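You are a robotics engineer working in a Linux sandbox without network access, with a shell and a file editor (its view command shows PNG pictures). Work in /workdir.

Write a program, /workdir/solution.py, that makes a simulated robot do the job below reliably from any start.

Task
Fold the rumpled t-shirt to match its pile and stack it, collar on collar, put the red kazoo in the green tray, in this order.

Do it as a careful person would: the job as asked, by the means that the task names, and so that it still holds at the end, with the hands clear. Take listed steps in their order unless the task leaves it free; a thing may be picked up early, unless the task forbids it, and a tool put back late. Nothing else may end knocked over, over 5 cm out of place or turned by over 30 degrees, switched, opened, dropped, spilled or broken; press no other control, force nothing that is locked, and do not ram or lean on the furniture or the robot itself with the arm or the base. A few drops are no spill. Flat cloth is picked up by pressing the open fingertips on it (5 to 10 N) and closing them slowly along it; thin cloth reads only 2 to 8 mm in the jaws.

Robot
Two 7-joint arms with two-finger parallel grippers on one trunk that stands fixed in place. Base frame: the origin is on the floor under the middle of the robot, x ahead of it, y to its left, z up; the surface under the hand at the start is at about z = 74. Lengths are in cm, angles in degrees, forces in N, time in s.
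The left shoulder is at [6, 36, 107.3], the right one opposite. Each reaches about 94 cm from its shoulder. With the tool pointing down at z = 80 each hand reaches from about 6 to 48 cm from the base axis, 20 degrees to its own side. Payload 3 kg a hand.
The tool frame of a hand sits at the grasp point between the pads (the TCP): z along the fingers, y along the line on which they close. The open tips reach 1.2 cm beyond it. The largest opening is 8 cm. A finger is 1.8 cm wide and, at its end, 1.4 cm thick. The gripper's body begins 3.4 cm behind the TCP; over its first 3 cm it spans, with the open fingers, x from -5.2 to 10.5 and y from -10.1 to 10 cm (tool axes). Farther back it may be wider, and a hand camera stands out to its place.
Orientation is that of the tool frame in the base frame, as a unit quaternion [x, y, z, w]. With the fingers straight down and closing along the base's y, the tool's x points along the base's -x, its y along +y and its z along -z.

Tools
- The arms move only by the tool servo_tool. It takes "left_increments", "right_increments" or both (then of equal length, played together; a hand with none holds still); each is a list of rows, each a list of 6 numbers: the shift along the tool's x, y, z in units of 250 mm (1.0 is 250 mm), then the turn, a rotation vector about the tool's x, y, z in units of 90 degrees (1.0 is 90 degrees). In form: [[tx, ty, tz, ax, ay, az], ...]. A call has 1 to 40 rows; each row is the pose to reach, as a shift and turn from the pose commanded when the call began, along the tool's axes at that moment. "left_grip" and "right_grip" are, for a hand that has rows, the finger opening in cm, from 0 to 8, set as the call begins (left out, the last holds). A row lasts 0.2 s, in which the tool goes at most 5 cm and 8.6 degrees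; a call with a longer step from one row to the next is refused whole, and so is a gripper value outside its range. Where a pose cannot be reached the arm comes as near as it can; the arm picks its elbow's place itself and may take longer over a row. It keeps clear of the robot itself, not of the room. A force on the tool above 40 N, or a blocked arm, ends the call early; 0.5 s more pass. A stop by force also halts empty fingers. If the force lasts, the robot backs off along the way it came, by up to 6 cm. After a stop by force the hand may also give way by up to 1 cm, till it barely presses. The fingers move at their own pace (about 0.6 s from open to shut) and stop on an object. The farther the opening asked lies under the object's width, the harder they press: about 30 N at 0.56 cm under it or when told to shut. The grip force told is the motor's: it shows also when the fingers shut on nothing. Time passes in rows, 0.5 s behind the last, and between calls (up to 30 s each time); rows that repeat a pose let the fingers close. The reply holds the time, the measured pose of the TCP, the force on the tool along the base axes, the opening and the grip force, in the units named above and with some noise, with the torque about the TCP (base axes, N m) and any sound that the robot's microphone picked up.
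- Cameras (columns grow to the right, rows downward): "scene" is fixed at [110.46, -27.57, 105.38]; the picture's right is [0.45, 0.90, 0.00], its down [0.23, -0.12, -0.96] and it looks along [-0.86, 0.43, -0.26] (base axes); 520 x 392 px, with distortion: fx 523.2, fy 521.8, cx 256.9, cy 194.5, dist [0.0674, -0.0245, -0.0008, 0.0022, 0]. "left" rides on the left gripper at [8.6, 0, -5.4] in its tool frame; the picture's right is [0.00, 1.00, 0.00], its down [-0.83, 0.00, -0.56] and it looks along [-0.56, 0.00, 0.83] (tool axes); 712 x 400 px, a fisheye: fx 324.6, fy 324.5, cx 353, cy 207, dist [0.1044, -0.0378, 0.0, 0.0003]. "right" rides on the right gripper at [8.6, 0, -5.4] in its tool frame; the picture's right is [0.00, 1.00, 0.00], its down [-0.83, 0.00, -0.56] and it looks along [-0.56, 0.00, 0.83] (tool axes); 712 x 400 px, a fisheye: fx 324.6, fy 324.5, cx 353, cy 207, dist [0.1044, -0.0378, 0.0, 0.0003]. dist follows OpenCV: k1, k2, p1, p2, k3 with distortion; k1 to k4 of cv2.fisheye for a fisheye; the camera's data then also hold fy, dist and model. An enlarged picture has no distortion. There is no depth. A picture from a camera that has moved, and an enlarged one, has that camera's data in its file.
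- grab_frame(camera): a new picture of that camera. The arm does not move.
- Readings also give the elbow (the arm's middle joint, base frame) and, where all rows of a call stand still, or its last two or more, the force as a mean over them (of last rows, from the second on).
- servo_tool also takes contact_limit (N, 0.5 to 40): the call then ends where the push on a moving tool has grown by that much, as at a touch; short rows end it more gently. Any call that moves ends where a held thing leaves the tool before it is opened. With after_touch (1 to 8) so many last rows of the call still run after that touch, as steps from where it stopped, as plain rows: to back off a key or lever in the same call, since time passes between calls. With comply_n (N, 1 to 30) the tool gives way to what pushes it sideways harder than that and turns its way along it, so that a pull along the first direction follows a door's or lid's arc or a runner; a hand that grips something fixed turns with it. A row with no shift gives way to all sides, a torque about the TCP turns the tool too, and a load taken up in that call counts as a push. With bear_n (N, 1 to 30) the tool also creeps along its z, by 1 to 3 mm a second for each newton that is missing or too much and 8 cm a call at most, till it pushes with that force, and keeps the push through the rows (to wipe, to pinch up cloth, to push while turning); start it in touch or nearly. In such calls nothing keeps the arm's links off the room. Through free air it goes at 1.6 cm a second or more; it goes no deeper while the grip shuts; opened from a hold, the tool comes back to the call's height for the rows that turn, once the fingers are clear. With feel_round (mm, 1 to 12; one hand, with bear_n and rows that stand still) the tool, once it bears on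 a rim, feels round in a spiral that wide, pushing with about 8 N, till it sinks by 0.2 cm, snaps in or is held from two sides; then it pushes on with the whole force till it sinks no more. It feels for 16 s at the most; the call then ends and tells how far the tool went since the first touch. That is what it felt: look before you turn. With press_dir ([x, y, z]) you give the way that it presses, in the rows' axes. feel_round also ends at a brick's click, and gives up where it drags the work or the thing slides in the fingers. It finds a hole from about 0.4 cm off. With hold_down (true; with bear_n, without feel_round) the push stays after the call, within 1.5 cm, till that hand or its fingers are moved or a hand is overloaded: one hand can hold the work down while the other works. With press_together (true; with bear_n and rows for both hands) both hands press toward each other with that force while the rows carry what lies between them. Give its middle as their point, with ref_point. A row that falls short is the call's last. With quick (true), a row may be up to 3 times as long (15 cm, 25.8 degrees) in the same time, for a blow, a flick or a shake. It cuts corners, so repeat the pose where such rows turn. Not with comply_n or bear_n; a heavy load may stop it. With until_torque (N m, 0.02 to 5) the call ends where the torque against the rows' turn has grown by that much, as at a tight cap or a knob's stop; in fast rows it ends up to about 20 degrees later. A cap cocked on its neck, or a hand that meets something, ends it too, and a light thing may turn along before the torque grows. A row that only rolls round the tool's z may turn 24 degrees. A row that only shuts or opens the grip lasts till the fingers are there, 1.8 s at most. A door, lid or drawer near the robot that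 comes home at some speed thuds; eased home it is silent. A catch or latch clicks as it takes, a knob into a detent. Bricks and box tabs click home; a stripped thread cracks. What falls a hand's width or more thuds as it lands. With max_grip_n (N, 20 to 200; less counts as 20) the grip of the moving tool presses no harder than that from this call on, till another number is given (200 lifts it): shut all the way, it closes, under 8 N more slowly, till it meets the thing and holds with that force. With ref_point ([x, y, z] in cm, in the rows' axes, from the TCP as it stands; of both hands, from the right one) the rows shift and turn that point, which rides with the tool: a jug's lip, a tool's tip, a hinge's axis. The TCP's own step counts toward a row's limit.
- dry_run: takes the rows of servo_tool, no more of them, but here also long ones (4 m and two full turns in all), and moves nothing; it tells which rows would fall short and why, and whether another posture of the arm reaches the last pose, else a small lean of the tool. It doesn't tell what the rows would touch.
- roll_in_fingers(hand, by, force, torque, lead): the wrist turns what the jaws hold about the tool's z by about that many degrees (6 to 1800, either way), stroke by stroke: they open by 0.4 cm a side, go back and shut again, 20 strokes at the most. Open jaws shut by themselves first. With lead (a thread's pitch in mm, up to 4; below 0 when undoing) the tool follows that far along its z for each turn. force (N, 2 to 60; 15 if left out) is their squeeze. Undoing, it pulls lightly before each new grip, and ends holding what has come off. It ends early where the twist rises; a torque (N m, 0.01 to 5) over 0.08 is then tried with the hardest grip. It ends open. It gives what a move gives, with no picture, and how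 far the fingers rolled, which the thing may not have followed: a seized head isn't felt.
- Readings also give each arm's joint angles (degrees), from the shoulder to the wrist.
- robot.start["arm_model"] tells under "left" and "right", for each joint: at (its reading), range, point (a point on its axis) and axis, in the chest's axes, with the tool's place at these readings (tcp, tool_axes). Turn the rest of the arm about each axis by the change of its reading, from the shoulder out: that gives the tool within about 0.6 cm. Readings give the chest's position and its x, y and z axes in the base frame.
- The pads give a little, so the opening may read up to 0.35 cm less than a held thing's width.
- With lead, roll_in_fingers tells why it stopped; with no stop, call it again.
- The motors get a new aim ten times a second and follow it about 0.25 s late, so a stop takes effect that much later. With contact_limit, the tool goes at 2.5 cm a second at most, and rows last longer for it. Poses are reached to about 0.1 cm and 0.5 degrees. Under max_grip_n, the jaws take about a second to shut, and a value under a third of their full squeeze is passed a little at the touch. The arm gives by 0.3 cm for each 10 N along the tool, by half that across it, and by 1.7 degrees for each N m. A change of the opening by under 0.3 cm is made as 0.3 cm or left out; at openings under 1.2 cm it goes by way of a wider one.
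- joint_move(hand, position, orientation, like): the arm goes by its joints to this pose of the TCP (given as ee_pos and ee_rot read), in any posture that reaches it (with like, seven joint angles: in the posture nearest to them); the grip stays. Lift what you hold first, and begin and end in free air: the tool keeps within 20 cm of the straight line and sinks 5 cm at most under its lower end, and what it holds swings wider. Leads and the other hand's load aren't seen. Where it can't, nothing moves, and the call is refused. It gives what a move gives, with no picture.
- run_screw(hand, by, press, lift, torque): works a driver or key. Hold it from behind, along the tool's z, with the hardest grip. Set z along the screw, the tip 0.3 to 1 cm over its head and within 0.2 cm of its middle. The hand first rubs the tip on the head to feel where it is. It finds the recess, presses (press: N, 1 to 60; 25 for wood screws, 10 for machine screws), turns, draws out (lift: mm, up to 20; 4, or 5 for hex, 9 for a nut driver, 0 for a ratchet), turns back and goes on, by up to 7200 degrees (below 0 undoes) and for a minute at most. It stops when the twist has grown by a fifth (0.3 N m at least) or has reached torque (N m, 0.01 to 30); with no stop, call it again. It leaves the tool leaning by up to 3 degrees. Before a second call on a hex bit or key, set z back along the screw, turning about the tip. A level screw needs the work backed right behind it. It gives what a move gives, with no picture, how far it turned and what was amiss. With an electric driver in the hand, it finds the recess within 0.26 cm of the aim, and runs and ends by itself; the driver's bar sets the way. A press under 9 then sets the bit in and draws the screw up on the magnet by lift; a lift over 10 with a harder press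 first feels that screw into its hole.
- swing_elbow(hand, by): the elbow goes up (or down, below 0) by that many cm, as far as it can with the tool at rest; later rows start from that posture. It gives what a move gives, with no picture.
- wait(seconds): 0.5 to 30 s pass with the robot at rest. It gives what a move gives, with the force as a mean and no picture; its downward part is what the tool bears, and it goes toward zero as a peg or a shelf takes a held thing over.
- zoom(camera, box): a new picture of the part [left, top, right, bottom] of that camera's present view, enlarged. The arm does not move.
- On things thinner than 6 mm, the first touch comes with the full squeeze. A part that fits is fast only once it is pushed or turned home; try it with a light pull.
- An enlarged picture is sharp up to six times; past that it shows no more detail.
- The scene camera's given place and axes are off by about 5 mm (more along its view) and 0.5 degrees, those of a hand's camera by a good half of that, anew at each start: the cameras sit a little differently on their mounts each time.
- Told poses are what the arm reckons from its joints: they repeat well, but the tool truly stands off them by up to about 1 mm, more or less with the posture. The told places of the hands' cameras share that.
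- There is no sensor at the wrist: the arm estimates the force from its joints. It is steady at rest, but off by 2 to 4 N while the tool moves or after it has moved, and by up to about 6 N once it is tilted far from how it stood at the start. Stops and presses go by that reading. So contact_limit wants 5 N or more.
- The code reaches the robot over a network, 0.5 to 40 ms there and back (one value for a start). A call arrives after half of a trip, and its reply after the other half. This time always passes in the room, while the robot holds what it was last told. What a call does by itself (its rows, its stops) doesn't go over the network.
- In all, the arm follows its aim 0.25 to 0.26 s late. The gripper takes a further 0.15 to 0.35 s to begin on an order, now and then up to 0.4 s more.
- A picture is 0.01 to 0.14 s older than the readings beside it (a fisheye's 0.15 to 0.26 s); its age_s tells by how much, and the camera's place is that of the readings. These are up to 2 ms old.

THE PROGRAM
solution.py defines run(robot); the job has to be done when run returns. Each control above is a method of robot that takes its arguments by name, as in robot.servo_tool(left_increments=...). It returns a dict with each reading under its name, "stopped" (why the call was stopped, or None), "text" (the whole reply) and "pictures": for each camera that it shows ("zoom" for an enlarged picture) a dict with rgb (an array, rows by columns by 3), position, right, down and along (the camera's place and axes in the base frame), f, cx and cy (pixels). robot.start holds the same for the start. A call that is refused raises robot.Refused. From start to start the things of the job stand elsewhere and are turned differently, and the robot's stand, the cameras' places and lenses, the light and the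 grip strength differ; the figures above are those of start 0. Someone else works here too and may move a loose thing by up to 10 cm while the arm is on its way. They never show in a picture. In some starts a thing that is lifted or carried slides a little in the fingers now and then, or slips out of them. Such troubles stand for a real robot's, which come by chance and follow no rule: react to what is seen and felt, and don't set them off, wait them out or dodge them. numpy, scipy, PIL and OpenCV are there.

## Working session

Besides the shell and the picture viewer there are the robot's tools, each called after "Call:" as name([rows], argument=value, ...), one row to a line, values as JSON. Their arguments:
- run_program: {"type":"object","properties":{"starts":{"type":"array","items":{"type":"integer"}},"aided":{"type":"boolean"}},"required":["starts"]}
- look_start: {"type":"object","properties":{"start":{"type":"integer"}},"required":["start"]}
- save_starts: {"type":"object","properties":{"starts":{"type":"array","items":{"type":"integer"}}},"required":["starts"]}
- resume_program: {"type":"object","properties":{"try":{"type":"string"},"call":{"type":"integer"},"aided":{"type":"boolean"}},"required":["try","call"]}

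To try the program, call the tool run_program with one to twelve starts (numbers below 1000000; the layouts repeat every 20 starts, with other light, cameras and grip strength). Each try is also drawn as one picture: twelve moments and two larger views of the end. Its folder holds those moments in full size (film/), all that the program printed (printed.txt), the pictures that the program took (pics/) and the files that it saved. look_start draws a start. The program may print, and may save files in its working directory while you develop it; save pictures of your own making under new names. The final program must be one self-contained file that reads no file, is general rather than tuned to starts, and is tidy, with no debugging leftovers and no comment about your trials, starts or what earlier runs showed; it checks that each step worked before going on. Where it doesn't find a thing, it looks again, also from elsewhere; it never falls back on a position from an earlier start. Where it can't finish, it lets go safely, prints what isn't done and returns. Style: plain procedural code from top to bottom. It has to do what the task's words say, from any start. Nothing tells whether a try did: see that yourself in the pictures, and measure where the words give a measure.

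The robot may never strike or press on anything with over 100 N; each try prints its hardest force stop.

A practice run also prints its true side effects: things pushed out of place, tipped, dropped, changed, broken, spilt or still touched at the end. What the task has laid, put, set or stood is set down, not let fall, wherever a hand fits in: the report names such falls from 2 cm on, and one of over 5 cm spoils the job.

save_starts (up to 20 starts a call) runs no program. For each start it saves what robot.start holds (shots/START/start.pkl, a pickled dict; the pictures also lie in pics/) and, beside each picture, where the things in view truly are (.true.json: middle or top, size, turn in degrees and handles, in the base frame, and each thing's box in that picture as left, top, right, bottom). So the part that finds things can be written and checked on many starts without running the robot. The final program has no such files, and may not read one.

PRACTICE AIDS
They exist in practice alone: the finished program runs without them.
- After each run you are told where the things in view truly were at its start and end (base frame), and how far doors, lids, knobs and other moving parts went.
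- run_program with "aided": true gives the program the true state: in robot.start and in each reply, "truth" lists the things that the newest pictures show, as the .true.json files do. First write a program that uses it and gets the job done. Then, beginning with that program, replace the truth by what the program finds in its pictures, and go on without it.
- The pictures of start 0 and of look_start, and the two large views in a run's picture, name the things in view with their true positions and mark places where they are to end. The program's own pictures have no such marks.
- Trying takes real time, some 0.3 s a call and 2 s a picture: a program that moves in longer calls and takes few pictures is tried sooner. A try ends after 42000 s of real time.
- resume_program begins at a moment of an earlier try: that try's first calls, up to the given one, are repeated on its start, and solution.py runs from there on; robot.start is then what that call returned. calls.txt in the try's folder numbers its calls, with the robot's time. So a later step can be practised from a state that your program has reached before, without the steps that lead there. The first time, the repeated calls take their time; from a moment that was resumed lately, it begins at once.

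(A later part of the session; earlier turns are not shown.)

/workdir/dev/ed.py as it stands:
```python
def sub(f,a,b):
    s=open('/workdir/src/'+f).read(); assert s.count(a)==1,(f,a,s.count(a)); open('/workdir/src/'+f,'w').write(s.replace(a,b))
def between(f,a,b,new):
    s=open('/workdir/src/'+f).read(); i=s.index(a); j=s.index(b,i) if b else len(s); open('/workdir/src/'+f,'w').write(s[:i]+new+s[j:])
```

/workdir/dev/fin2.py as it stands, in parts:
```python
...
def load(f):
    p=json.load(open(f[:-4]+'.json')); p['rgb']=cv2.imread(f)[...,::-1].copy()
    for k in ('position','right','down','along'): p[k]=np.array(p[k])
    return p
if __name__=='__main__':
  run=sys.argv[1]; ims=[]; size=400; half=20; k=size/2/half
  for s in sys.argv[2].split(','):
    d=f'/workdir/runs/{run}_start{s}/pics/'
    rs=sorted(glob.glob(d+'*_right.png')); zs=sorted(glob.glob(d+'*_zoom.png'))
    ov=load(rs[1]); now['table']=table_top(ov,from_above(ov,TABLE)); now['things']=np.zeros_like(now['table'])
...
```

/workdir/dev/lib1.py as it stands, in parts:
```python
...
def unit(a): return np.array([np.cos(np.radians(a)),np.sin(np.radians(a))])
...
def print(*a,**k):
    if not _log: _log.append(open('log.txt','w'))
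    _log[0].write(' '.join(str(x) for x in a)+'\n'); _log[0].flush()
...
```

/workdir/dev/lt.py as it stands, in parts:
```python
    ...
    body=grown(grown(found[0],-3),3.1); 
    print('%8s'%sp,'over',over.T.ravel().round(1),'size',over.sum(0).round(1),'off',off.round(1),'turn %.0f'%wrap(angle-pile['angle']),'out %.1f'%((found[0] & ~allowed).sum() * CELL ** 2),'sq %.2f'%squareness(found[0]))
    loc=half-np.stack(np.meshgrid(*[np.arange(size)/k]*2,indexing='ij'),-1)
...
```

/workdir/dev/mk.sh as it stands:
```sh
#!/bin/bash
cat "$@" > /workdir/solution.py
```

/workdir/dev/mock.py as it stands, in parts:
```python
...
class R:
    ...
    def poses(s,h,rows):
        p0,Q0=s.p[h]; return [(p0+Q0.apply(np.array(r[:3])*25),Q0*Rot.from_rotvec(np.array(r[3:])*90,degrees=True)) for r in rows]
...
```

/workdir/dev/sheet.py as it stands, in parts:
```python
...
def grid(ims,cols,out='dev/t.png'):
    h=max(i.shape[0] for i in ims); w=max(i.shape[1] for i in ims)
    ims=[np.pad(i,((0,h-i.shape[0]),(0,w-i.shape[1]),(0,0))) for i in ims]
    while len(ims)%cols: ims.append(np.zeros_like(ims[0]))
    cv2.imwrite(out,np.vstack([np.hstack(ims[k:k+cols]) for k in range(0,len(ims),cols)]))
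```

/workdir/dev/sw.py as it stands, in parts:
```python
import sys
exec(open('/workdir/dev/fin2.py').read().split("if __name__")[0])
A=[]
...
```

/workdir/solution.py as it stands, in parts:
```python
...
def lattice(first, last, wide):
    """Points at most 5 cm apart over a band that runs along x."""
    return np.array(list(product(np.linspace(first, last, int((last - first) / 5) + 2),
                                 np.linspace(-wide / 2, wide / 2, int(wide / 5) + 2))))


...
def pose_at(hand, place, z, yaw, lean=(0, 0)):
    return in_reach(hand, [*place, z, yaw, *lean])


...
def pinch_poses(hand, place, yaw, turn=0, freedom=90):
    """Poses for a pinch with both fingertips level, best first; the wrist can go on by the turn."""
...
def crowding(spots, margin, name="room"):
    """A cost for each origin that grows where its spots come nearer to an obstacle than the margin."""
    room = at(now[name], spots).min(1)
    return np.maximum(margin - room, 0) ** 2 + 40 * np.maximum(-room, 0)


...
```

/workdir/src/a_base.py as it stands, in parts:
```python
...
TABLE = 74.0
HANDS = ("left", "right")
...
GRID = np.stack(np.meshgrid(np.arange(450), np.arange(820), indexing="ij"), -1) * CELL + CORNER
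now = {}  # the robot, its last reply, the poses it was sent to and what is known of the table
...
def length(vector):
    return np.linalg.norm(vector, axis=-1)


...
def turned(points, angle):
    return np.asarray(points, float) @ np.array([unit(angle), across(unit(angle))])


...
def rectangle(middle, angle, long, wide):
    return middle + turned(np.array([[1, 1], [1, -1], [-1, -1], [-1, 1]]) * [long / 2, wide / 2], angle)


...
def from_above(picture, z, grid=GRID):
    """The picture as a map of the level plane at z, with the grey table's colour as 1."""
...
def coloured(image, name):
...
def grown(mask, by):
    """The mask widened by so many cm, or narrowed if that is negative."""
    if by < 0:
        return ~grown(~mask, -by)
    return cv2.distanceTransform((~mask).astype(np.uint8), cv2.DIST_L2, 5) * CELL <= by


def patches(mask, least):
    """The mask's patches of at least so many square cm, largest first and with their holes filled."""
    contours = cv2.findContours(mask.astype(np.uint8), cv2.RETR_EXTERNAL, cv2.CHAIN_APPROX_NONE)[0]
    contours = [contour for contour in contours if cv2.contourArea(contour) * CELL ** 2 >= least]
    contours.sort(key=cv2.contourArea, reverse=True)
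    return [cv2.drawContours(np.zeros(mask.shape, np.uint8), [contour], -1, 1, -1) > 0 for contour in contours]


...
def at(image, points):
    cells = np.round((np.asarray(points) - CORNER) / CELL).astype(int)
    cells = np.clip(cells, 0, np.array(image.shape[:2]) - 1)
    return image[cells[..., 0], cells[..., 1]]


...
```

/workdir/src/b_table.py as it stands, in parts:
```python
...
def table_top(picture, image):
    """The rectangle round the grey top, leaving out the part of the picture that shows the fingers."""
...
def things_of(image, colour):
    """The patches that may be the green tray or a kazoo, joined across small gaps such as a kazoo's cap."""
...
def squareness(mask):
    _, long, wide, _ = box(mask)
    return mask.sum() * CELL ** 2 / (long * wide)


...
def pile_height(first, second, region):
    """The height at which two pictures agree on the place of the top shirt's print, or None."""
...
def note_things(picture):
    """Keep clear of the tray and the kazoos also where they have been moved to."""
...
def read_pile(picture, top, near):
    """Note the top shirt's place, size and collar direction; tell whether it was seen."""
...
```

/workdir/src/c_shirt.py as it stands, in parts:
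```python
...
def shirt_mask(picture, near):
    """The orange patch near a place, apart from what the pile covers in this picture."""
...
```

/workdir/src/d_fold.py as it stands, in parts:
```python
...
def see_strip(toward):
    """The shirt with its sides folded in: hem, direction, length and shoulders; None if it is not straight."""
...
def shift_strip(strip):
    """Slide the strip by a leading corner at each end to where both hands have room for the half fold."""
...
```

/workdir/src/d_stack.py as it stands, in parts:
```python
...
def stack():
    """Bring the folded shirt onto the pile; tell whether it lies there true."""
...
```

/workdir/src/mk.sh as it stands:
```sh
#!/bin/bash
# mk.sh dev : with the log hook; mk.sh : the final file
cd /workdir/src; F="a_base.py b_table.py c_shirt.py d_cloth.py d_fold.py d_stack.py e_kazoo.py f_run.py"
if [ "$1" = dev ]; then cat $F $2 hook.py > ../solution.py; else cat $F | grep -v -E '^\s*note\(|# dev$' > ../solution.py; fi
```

View /workdir/dev/t.png

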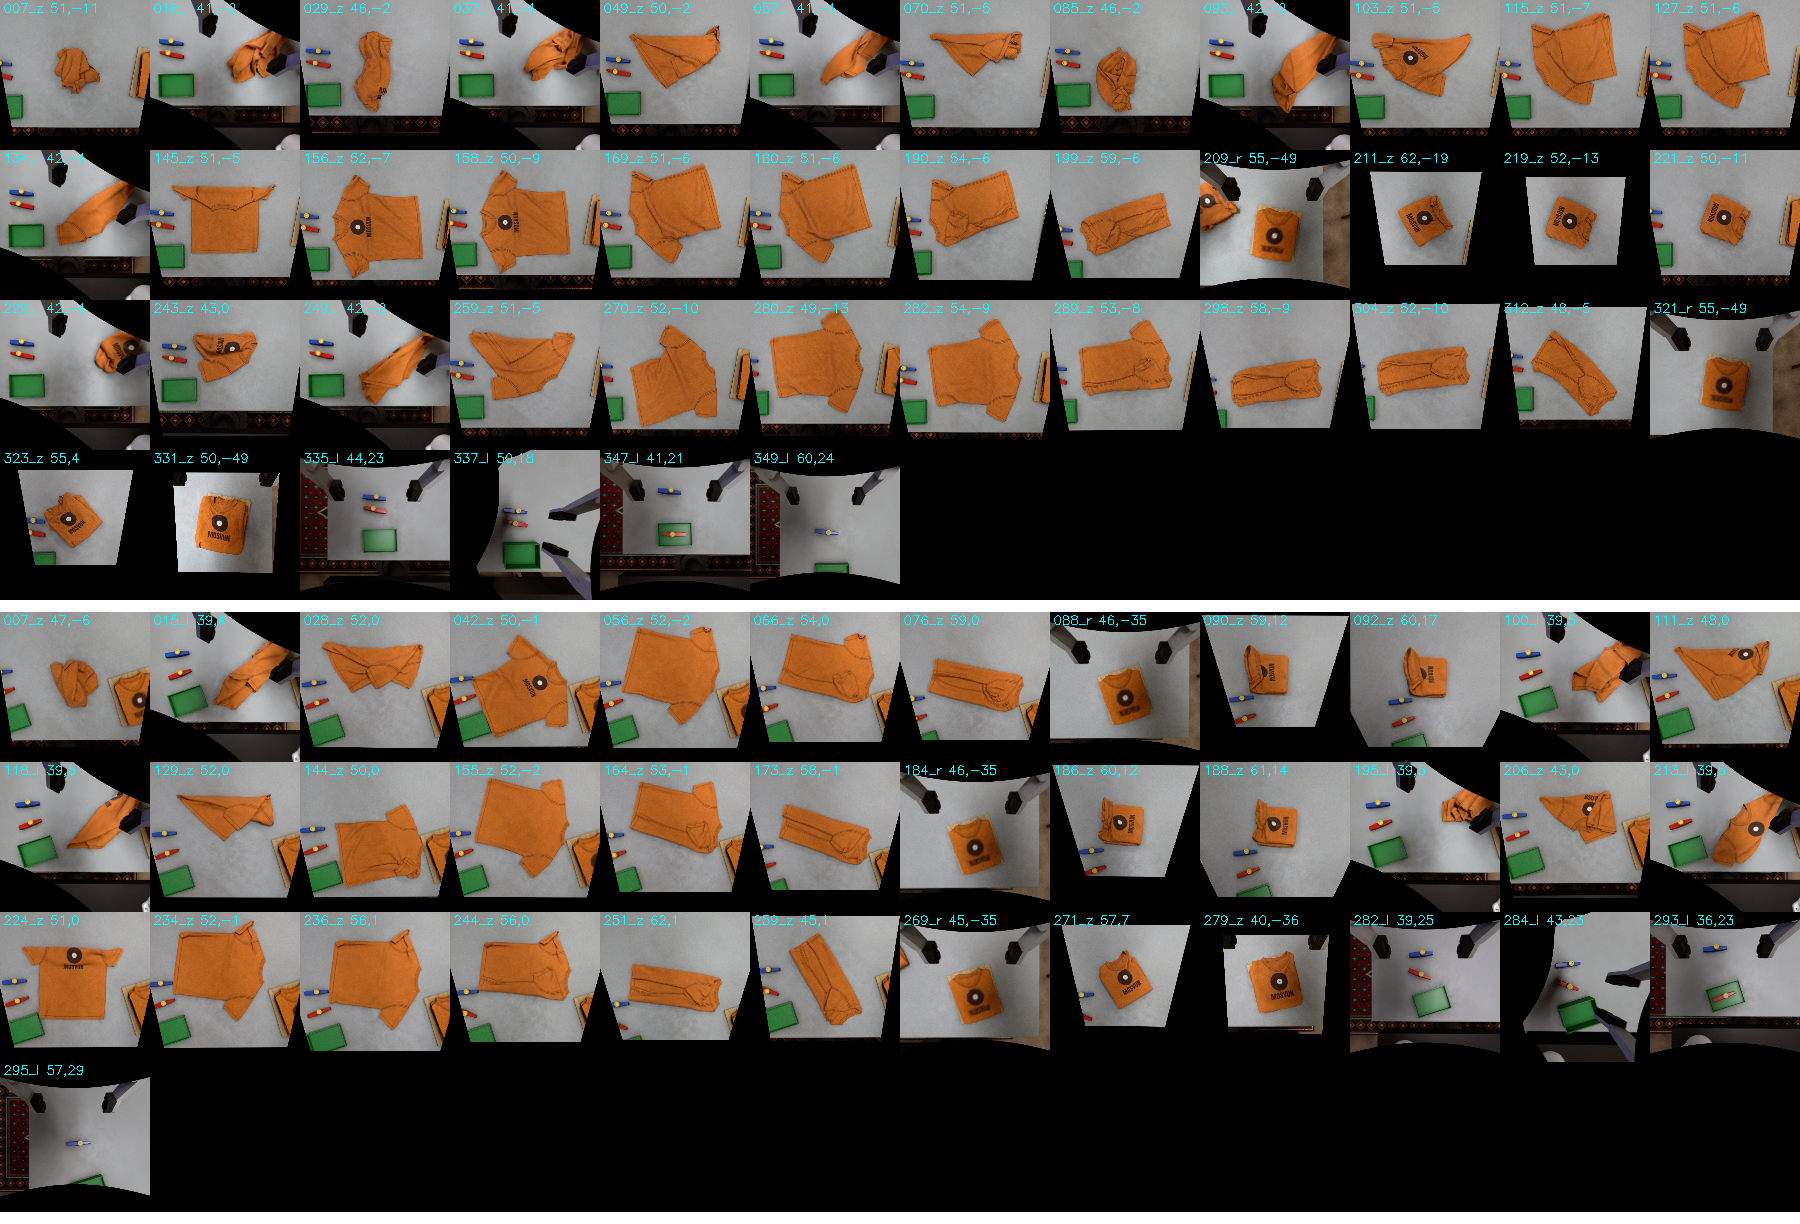

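View /workdir/dev/t1.png

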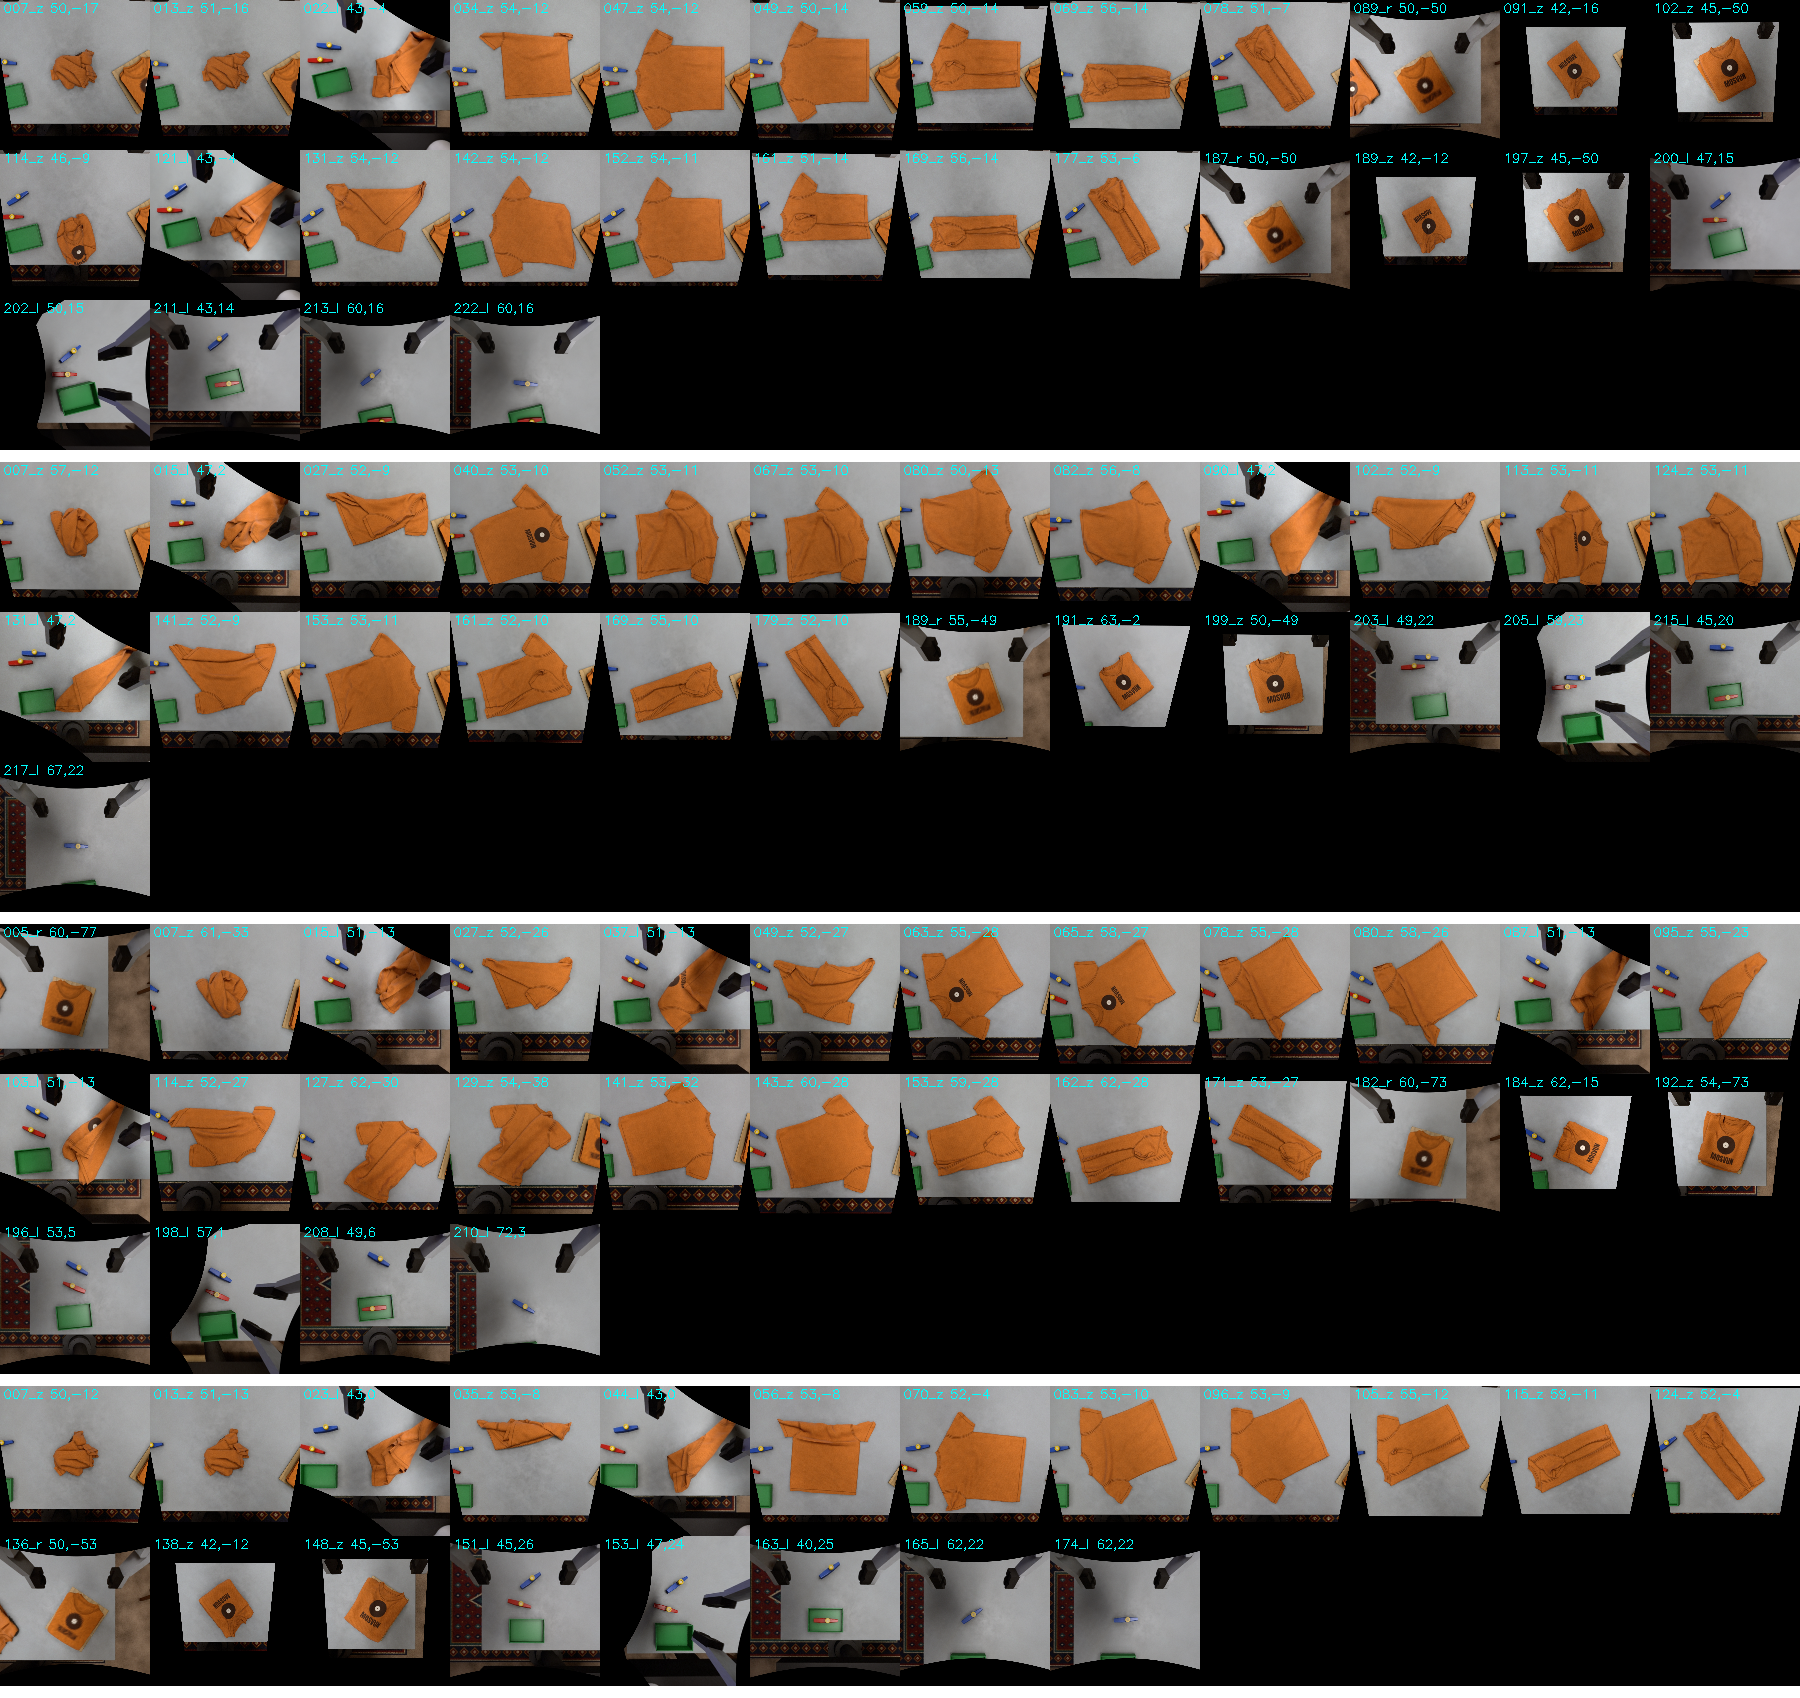

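```bash
cd /workdir; cat > dev/st.py <<'EOF'
import sys,pickle
exec(open('/workdir/dev/fin2.py').read().split("if __name__")[0])
def cases():
    for run,sps in (('023','208:124,208:264,209:276,205:135,200,201,203,205,206,208,209,211,213,216,217,218'),('025','307:102,300,302,304,305,307,308,309,310,312,314,315,319'))+tuple(tuple(a.split('=')) for a in sys.argv[1:]):
      for sp in sps.split(','):
        s,n=(sp+':999').split(':')[:2]; n=int(n); d=f'/workdir/runs/{run}_start{s}/pics/'
        num=lambda f:int(f.split('/')[-1][:3])
        rs=[f for f in sorted(glob.glob(d+'*_right.png')) if num(f)<=n]; zs=[f for f in sorted(glob.glob(d+'*_zoom.png')) if num(f)<=n]
        yield sp,load(rs[1]),load(rs[2]),load([r for r in rs if r<zs[-1]][-1]),load(zs[-2]),load(zs[-1])
def stick(mask,angle):
    best=None
    for a in angle+np.arange(-10,11,2):
        q=turned(GRID[mask],-a); out=[]
        for ax in (0,1):
            for sg in (1,-1):
                x=sg*q[:,ax]; n,e=np.histogram(x,np.arange(x.min(),x.max()+0.5,0.4))
                cum=np.sort(x)[::-1]; dens=len(x)/np.ptp(np.percentile(x,[25,75]))/2   # cells per cm of depth
                k=np.arange(len(cum)); edge=np.median((cum+k/dens)[int(1.5*dens):int(3*dens)])  # mean place of the edge
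                out.append(x.max()-edge)
        if best is None or sum(out)<sum(best[0]): best=out,a-angle
    return np.array(best[0]),best[1]
ims=[]; size=250; half=15; k=size/2/half
for sp,ov,p1,before,pk,picture in cases():
    now['table']=table_top(ov,from_above(ov,TABLE)); now['things']=np.zeros_like(now['table'])
    shirts=sorted(patches(coloured(from_above(ov,TABLE),"orange")&now['table'],150),key=squareness)
    top=pile_height(ov,p1,grown(shirts[-1],3)); read_pile(p1,top,GRID[shirts[-1]].mean(0)); read_pile(before,top,now['pile']['middle']); pile=now['pile']
    ref=patches(coloured(from_above(p1, top-0.5), "orange") & now["table"], 100); ref=min(ref,key=lambda m:length(GRID[m].mean(0)-pile['middle']))
    found = patches(coloured(from_above(picture, top + 1.5), "orange") & now["table"], 100)[0]
    spots = turned(GRID[found] - pile["middle"], -pile["angle"]) - [0.3,0]
    h=np.array([pile['long']+0.6,pile['wide']])/2
    over=np.array([spots.max(0),-spots.min(0)])-h
    st,a=stick(found,pile['angle'])
    print('%8s'%sp,'stick',st.round(1),int(a),'sq %.2f'%squareness(found),'size',over.sum(0).round(1),'over %.1f'%over.max(),' pile',stick(ref,pile['angle'])[0].round(1),'%.2f'%squareness(ref))
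    loc=half-np.stack(np.meshgrid(*[np.arange(size)/k]*2,indexing='ij'),-1)
    im=np.clip(from_above(picture,top+1.5,pile['middle']+turned(loc,pile['angle']))[...,::-1]*150,0,255).astype(np.uint8).copy()
    cv2.putText(im,sp+' %.1f %.1f %.2f'%(st[0],st[2:].max(),squareness(found)),(3,14),0,0.5,(255,255,0),1); ims.append((squareness(found),im))
grid([i for _,i in sorted(ims,key=lambda t:t[0])],8)
EOF
python dev/st.py
```

```text
 208:124 stick [0.9 0.5 0.4 0.7] -4 sq 0.91 size [0.  2.4] over 1.6  pile [0.9 0.4 0.5 0.6] 0.91
 208:264 stick [1.2 0.4 0.8 0.8] 0 sq 0.88 size [-0.3  2.8] over 1.8  pile [0.9 0.4 0.6 0.5] 0.91
 209:276 stick [0.9 0.4 0.7 0.6] -4 sq 0.91 size [0.1 1.4] over 1.5  pile [1.  0.4 0.4 0.5] 0.92
 205:135 stick [1.  0.4 0.8 0.9] -2 sq 0.88 size [0.2 2.4] over 1.7  pile [0.8 0.4 0.6 0.5] 0.91
     200 stick [1.4 0.3 0.3 1.4] 2 sq 0.87 size [-0.1  2.6] over 1.7  pile [0.9 0.5 0.3 0.8] 0.91
     201 stick [1.4 0.6 0.8 0.8] -2 sq 0.87 size [-0.3  2.8] over 1.4  pile [0.9 0.4 0.6 0.4] 0.91
     203 stick [1.3 0.4 0.5 0.6] -2 sq 0.89 size [-0.2  2.4] over 1.3  pile [0.8 0.4 0.6 0.4] 0.92
     205 stick [1.  0.3 0.3 0.4] 0 sq 0.92 size [-0.6  0.6] over 0.6  pile [0.9 0.4 0.6 0.5] 0.91
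     206 stick [1.1 0.2 0.4 0.5] 0 sq 0.92 size [-0.6  1.4] over 0.8  pile [0.9 0.4 0.3 0.7] 0.91
     208 stick [1.4 0.2 0.5 0.5] -4 sq 0.90 size [0.6 1.9] over 1.3  pile [0.9 0.4 0.6 0.5] 0.91
     209 stick [1.1 0.3 0.6 0.9] -4 sq 0.89 size [-0.2  1.9] over 1.8  pile [1.  0.4 0.3 0.5] 0.92
     211 stick [1.6 0.2 0.3 0.4] 0 sq 0.91 size [0.6 0.8] over 0.6  pile [0.9 0.3 0.5 0.5] 0.92
     213 stick [0.9 0.2 0.5 0.7] 0 sq 0.91 size [0.5 1.5] over 0.9  pile [0.9 0.4 0.5 0.4] 0.92
     216 stick [1.2 0.4 0.6 0.2] 0 sq 0.92 size [0.7 1.8] over 1.4  pile [1.  0.4 0.4 0.7] 0.91
     217 stick [1.1 0.3 1.2 0.2] 0 sq 0.88 size [-0.4  2.3] over 1.4  pile [0.8 0.4 0.5 0.5] 0.92
     218 stick [1.8 0.7 0.5 0.2] -4 sq 0.88 size [0.6 2.5] over 1.8  pile [0.9 0.4 0.5 0.6] 0.91
 307:102 stick [1.1 0.4 1.  0.8] -4 sq 0.87 size [0.3 2.5] over 3.1  pile [1.  0.4 0.3 0.8] 0.92
     300 stick [1.1 0.4 0.4 0.3] -2 sq 0.93 size [0.2 1.4] over 1.8  pile [1.  0.4 0.4 0.7] 0.91
     302 stick [0.2 0.6 1.1 0.7] 0 sq 0.90 size [-0.2  2.2] over 1.5  pile [0.9 0.4 0.6 0.6] 0.91
     304 stick [1.  0.7 0.5 0.4] -4 sq 0.91 size [0.  2.1] over 1.2  pile [0.9 0.4 0.4 0.7] 0.91
     305 stick [1.2 0.3 0.6 0.2] -6 sq 0.92 size [-0.   2.4] over 1.6  pile [0.8 0.4 0.5 0.5] 0.92
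     307 stick [1.2 0.4 0.9 0.3] -6 sq 0.89 size [0.7 1.5] over 1.8  pile [0.9 0.4 0.3 0.7] 0.92
     308 stick [0.9 0.3 0.6 0.3] 0 sq 0.93 size [-0.3  0.6] over 0.6  pile [0.9 0.4 0.3 0.7] 0.91
     309 stick [1.1 0.4 0.6 0.4] -4 sq 0.90 size [0.5 1.9] over 1.6  pile [0.9 0.4 0.5 0.6] 0.92
     310 stick [1.2 0.5 0.4 0.8] -4 sq 0.89 size [-0.1  2.4] over 2.3  pile [0.9 0.4 0.5 0.6] 0.91
     312 stick [1.  0.7 0.4 0.8] 2 sq 0.88 size [1.  0.7] over 0.5  pile [0.8 0.4 0.5 0.6] 0.91
     314 stick [0.8 0.2 0.3 0.7] -4 sq 0.92 size [0.1 1.5] over 0.8  pile [0.9 0.4 0.5 0.5] 0.92
     315 stick [0.9 0.2 0.3 0.3] 0 sq 0.93 size [-0.8  0.7] over 0.5  pile [0.9 0.4 0.7 0.4] 0.91
     319 stick [1.2 0.2 0.4 0.5] -2 sq 0.91 size [0.2 1.5] over 0.9  pile [0.8 0.4 0.4 0.5] 0.92
```

View /workdir/dev/t.png

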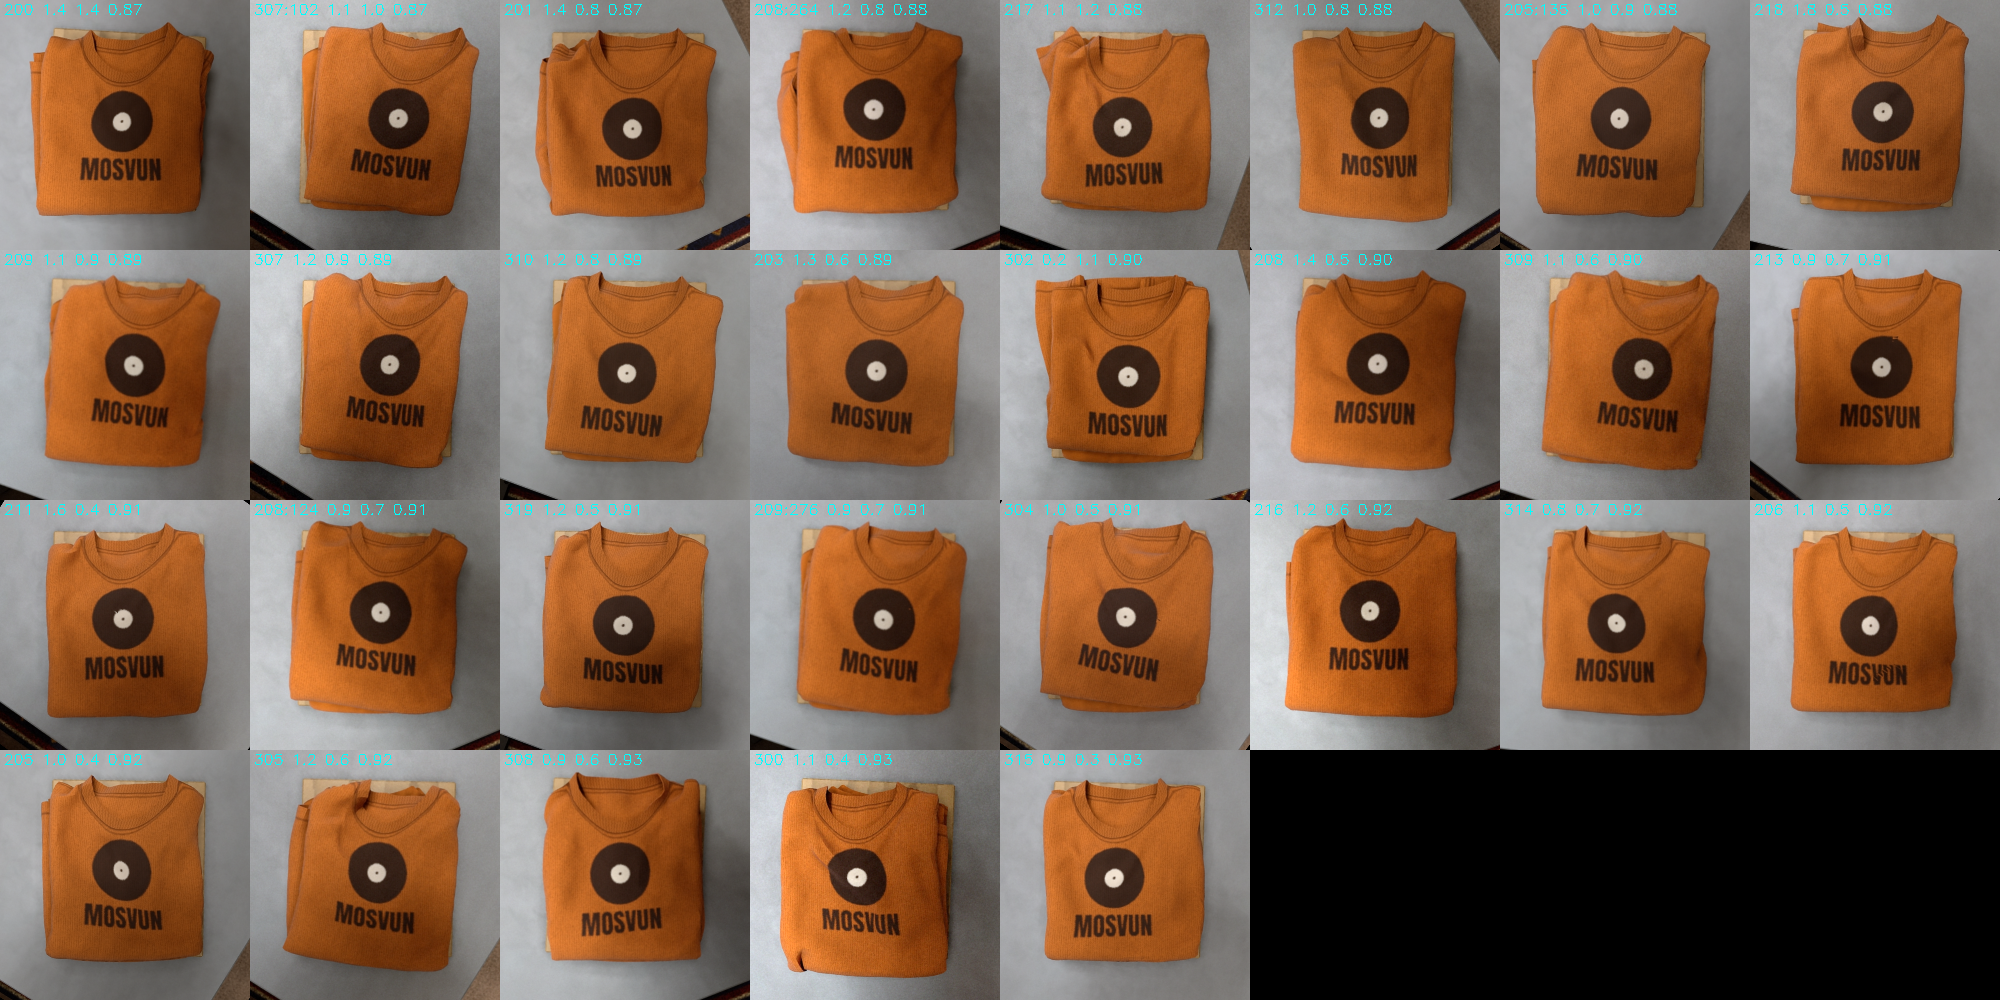

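```bash
cd /workdir; cat > dev/sh.py <<'EOF'
import sys
exec(open('/workdir/dev/fin2.py').read().split("if __name__")[0])
def at_(s,run,n,toward):
    global see_shirt,choose,put_down
    d=f'/workdir/runs/{run}_start{s}/pics/'; rs=sorted(glob.glob(d+'*_right.png'))
    ov=load(rs[1]); im=from_above(ov,TABLE); now['table']=table_top(ov,im)
    now['things']=grown(np.any(sum([things_of(im,c) for c in ('green','red','blue')],[]),0),0.3)
    shirts=sorted(patches(coloured(im,"orange")&now['table'],150),key=squareness)
    p1=load(rs[2]); top=pile_height(ov,p1,grown(shirts[-1],3)); read_pile(p1,top,GRID[shirts[-1]].mean(0))
    pk=load(d+'%03d_zoom.png'%n); note_things(pk)
    see_shirt=lambda *a:(pk,shirt_mask(pk,pk['position'][:2]))
    strip=see_strip(toward); got={}
    def choose(options,then):
        f=sys._getframe(1).f_locals; poses={h:o[0] for h,o in options.items()}; got.update(f); got['way']=then(poses); got['poses']=poses
    put_down=lambda:None
    shift_strip(strip); hem,turn,long=got['hem'],got['turn'],got['long']
    size=330; half=38; k=size/2/half; c=strip['hem']+20*unit(strip['angle'])
    g=c+half-np.stack(np.meshgrid(*[np.arange(size)/k]*2,indexing='ij'),-1)
    im=np.clip(from_above(ov,75,g)[...,::-1]*150,0,255).astype(np.uint8).copy()
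    px=lambda p:np.round((c+half-np.array(p))[...,::-1]*k).astype(np.int32); rooms=[]
    for part in (0,0.25,0.5,0.75,1):
        P=lambda pts:strip['hem']+part*(hem-strip['hem'])+turned(np.array(pts)-[got.get('bow',0)*4*part*(1-part),0],strip['angle']+part*turn)
        cv2.polylines(im,[px(P(rectangle([long/2,0],0,long,18.5)))],True,(255,255,0) if part in(0,1) else (255,255,255),1)
        rooms.append(at(now['room'],P(np.array([[x,y] for x in (0,long) for y in np.linspace(-9,9,19)]+[[x,y] for x in np.linspace(0,long,30) for y in (-9,9)]))).min())
    cl=[]
    for h in HANDS:
        w=[got['poses'][h]]+got['way'][h]; cv2.polylines(im,[px([p[:2] for p in w])],False,(0,0,255),2); cl.append(min(map(clearance,w[1:])))
    cv2.putText(im,f'{s}:{n}',(3,14),0,0.5,(255,255,0),1)
    print(s,n,'turn %.0f'%turn,'room',np.round(rooms,1),'clear',np.round(cl,1),'bow',got.get('bow'))
    return im
grid([at_(*a) for a in ((307,'025',69,90),(307,'025',169,90),(312,'025',115,110),(208,'023',357,115),(309,'025',251,-95),(300,'025',298,-80),(310,'025',169,-75),(302,'025',162,-80),(209,'023',145,-95),(205,'023',289,-70))],5)
EOF
python dev/sh.py
```

```text
307 69 turn -56 room [-1.   1.  -1.1  2.4  5.3] clear [5.1 6. ] bow None
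307 169 turn -58 room [-0.6  0.6 -1.2  2.1  5.2] clear [5.1 6. ] bow None
312 115 turn -81 room [ 3.7  0.2 -1.   0.6  5.8] clear [5.6 6. ] bow None
208 357 turn -96 room [ 3.8 -0.6 -1.   3.2  8.3] clear [5.9 6. ] bow None
309 251 turn -56 room [ 0.7  0.7 -0.8  4.6  7. ] clear [6. 6.] bow None
300 298 turn -64 room [4.  5.8 4.3 6.  9. ] clear [6.  0.8] bow None
310 169 turn -74 room [ 3.1 -0.2 -0.6  3.3  9.2] clear [ 3.3 -0.8] bow None
302 162 turn -47 room [5.  6.2 5.2 5.8 5. ] clear [0.6 6. ] bow None
209 145 turn -56 room [ 0.6  0.6 -1.4  4.2  7.3] clear [6.  1.9] bow None
205 289 turn -79 room [ 3.2  0.8 -1.4  4.2 12.6] clear [4.9 0.3] bow None
```

View /workdir/dev/t.png

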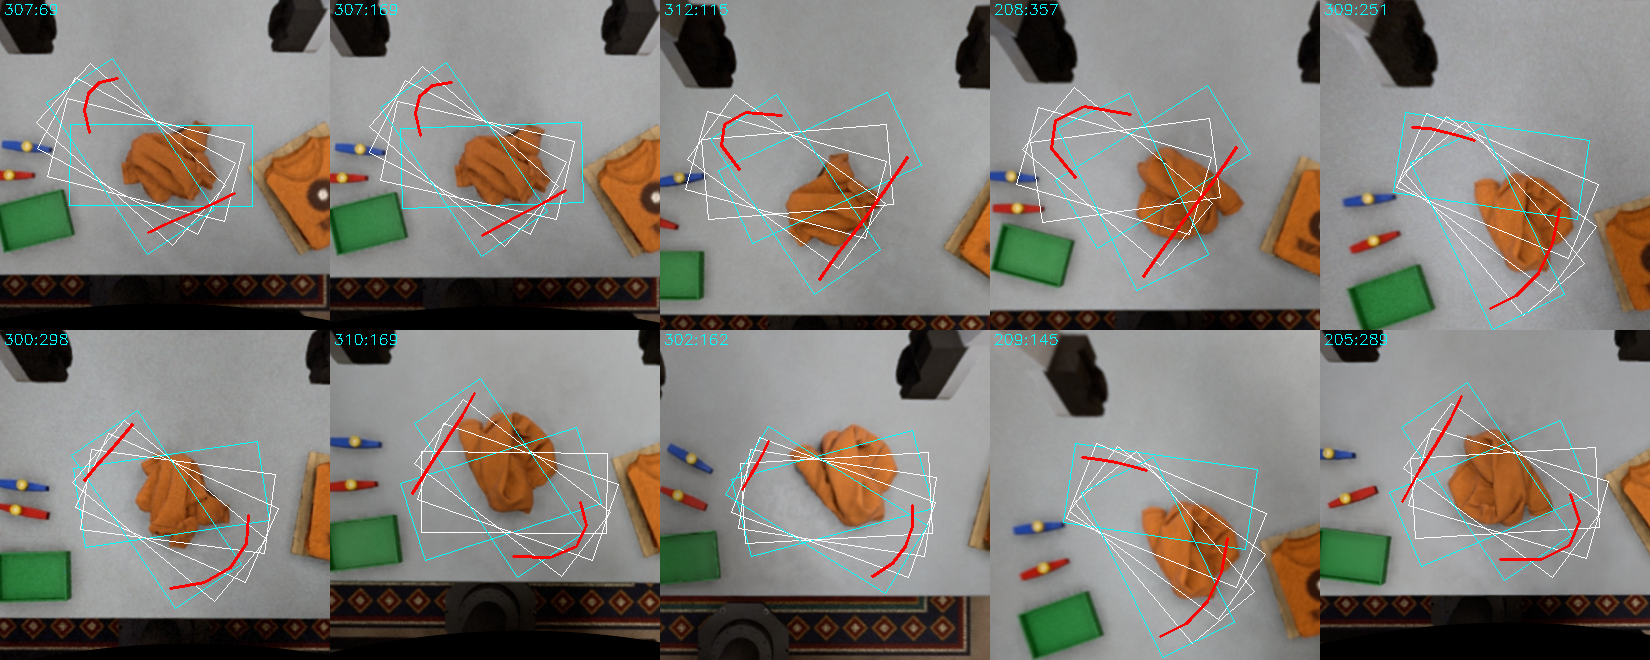

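```bash
cd /workdir; cp -r src old/src_025; cat > /tmp/e3.py <<'EOF'
exec(open('/workdir/dev/ed.py').read())
between('d_fold.py','''    def way(poses):
        return {hand: [pose_at(hand, strip["hem"] + part''','''    poses = choose({hand: pinch_poses(hand, strip["hem"]''','''    def slid(points, part, bow):
        """Points of the strip on their way, as it turns about its middle and that bows aside by so much."""
        start, goal = strip["hem"] + long / 2 * unit(strip["angle"]), hem + long / 2 * unit(angle)
        middle = start + part * (goal - start) + 4 * part * (1 - part) * bow
        return middle + turned(points - [long / 2, 0], strip["angle"] + part * turn)

    def sweep_cost(bow):
        spots = np.array([slid(lattice(0, long, 19), part, bow) for part in (0.25, 0.5, 0.75)])
        return crowding(spots, 5).sum() + 0.1 * bow @ bow

    bow = min(np.array(list(product(range(-3, 4), range(-6, 7)))), key=sweep_cost)

    def way(poses):
        return {hand: [pose_at(hand, slid(ends[hand], part, bow), TABLE + 2.6, pose[3] + part * turn,
                               turned(pose[4:], part * turn)) for part in (0.25, 0.5, 0.75, 1)]
                for hand, pose in poses.items()}

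''')
EOF
python /tmp/e3.py; src/mk.sh; sed -i "s/P=lambda pts:.*/P=lambda pts:got['slid'](np.array(pts),part,got['bow'])/" dev/sh.py; python dev/sh.py; sed -n '/^def shift_strip/,/^def fold_in_half/p' solution.py
```

```text
307 69 turn -56 room [-1.   1.4  0.8  3.8  5.3] clear [5.1 6. ] bow [3 1]
307 169 turn -58 room [-0.6  0.3  0.4  3.   5.2] clear [5.1 1.9] bow [ 0 -1]
312 115 turn -81 room [3.7 7.2 5.2 5.1 5.8] clear [5.2 6. ] bow [ 3 -4]
208 357 turn -96 room [3.8 5.6 5.2 7.2 8.3] clear [5.9 1.8] bow [ 3 -3]
309 251 turn -56 room [0.7 3.3 3.8 4.8 7. ] clear [6. 6.] bow [3 3]
300 298 turn -64 room [4.  6.2 5.2 5.2 9. ] clear [6.  5.5] bow [ 0 -1]
310 169 turn -74 room [3.1 2.  3.1 5.9 9.2] clear [3.3 4.2] bow [-1  0]
302 162 turn -47 room [5.  6.4 5.4 6.2 5. ] clear [0.6 6. ] bow [ 0 -2]
209 145 turn -56 room [0.6 3.3 2.6 5.6 7.3] clear [6. 6.] bow [3 2]
205 289 turn -79 room [ 3.2  3.5  2.6  4.8 12.6] clear [4.9 0.3] bow [ 2 -1]
def shift_strip(strip):
    """Slide the strip by a leading corner at each end to where both hands have room for the half fold."""
    long, left = strip["long"], np.sign(unit(strip["angle"])[1])
    ends = dict(zip(HANDS, np.array([[long - 4.5, 0], [2, 0]])[::int(left)]))

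    def cost(angle):
        moves = everywhere(list(ends.values()), angle) - strip["hem"] - turned(list(ends.values()), strip["angle"])
        return (lying_cost(everywhere(lattice(-3, long, 19), angle)) + strain(ends.items(), angle)
                + 2 * half_fold_cost(turned(STRIP[:, ::-1], angle)) + 0.1 * length(moves).sum(1))

    _, hem, angle = best_place(90 * left + np.arange(-64, 1, 8), cost)
    turn = wrap(angle - strip["angle"])
    for end in ends.values():
        shift = hem + turned(end, angle) - strip["hem"] - turned(end, strip["angle"])
        end[1] = np.interp(end[0], [0, long], [6.2, 7.6]) * np.sign(shift @ across(unit(strip["angle"] + turn / 2)))
        while at(now["room"], strip["hem"] + turned(end, strip["angle"])) < 4 and abs(end[0] - long / 2) > 11:
            end[0] -= np.sign(end[0] - long / 2)

    def slid(points, part, bow):
        """Points of the strip on their way, as it turns about its middle and that bows aside by so much."""
        start, goal = strip["hem"] + long / 2 * unit(strip["angle"]), hem + long / 2 * unit(angle)
        middle = start + part * (goal - start) + 4 * part * (1 - part) * bow
        return middle + turned(points - [long / 2, 0], strip["angle"] + part * turn)

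    def sweep_cost(bow):
        spots = np.array([slid(lattice(0, long, 19), part, bow) for part in (0.25, 0.5, 0.75)])
        return crowding(spots, 5).sum() + 0.1 * bow @ bow

    bow = min(np.array(list(product(range(-3, 4), range(-6, 7)))), key=sweep_cost)

    def way(poses):
        return {hand: [pose_at(hand, slid(ends[hand], part, bow), TABLE + 2.6, pose[3] + part * turn,
                               turned(pose[4:], part * turn)) for part in (0.25, 0.5, 0.75, 1)]
                for hand, pose in poses.items()}

    poses = choose({hand: pinch_poses(hand, strip["hem"] + turned(end, strip["angle"]), strip["angle"] + 90, turn)
                    for hand, end in ends.items()}, way)
    if poses and pinch(poses, 3) and move(way(poses), 2.5):
        let_go({hand: 2 * np.sign(end[0] - long / 2) * unit(angle) for hand, end in ends.items()})
        now["shirt"] = hem + long / 2 * unit(angle)
        return angle
    put_down()
    return strip["angle"]


def fold_in_half(toward):
```

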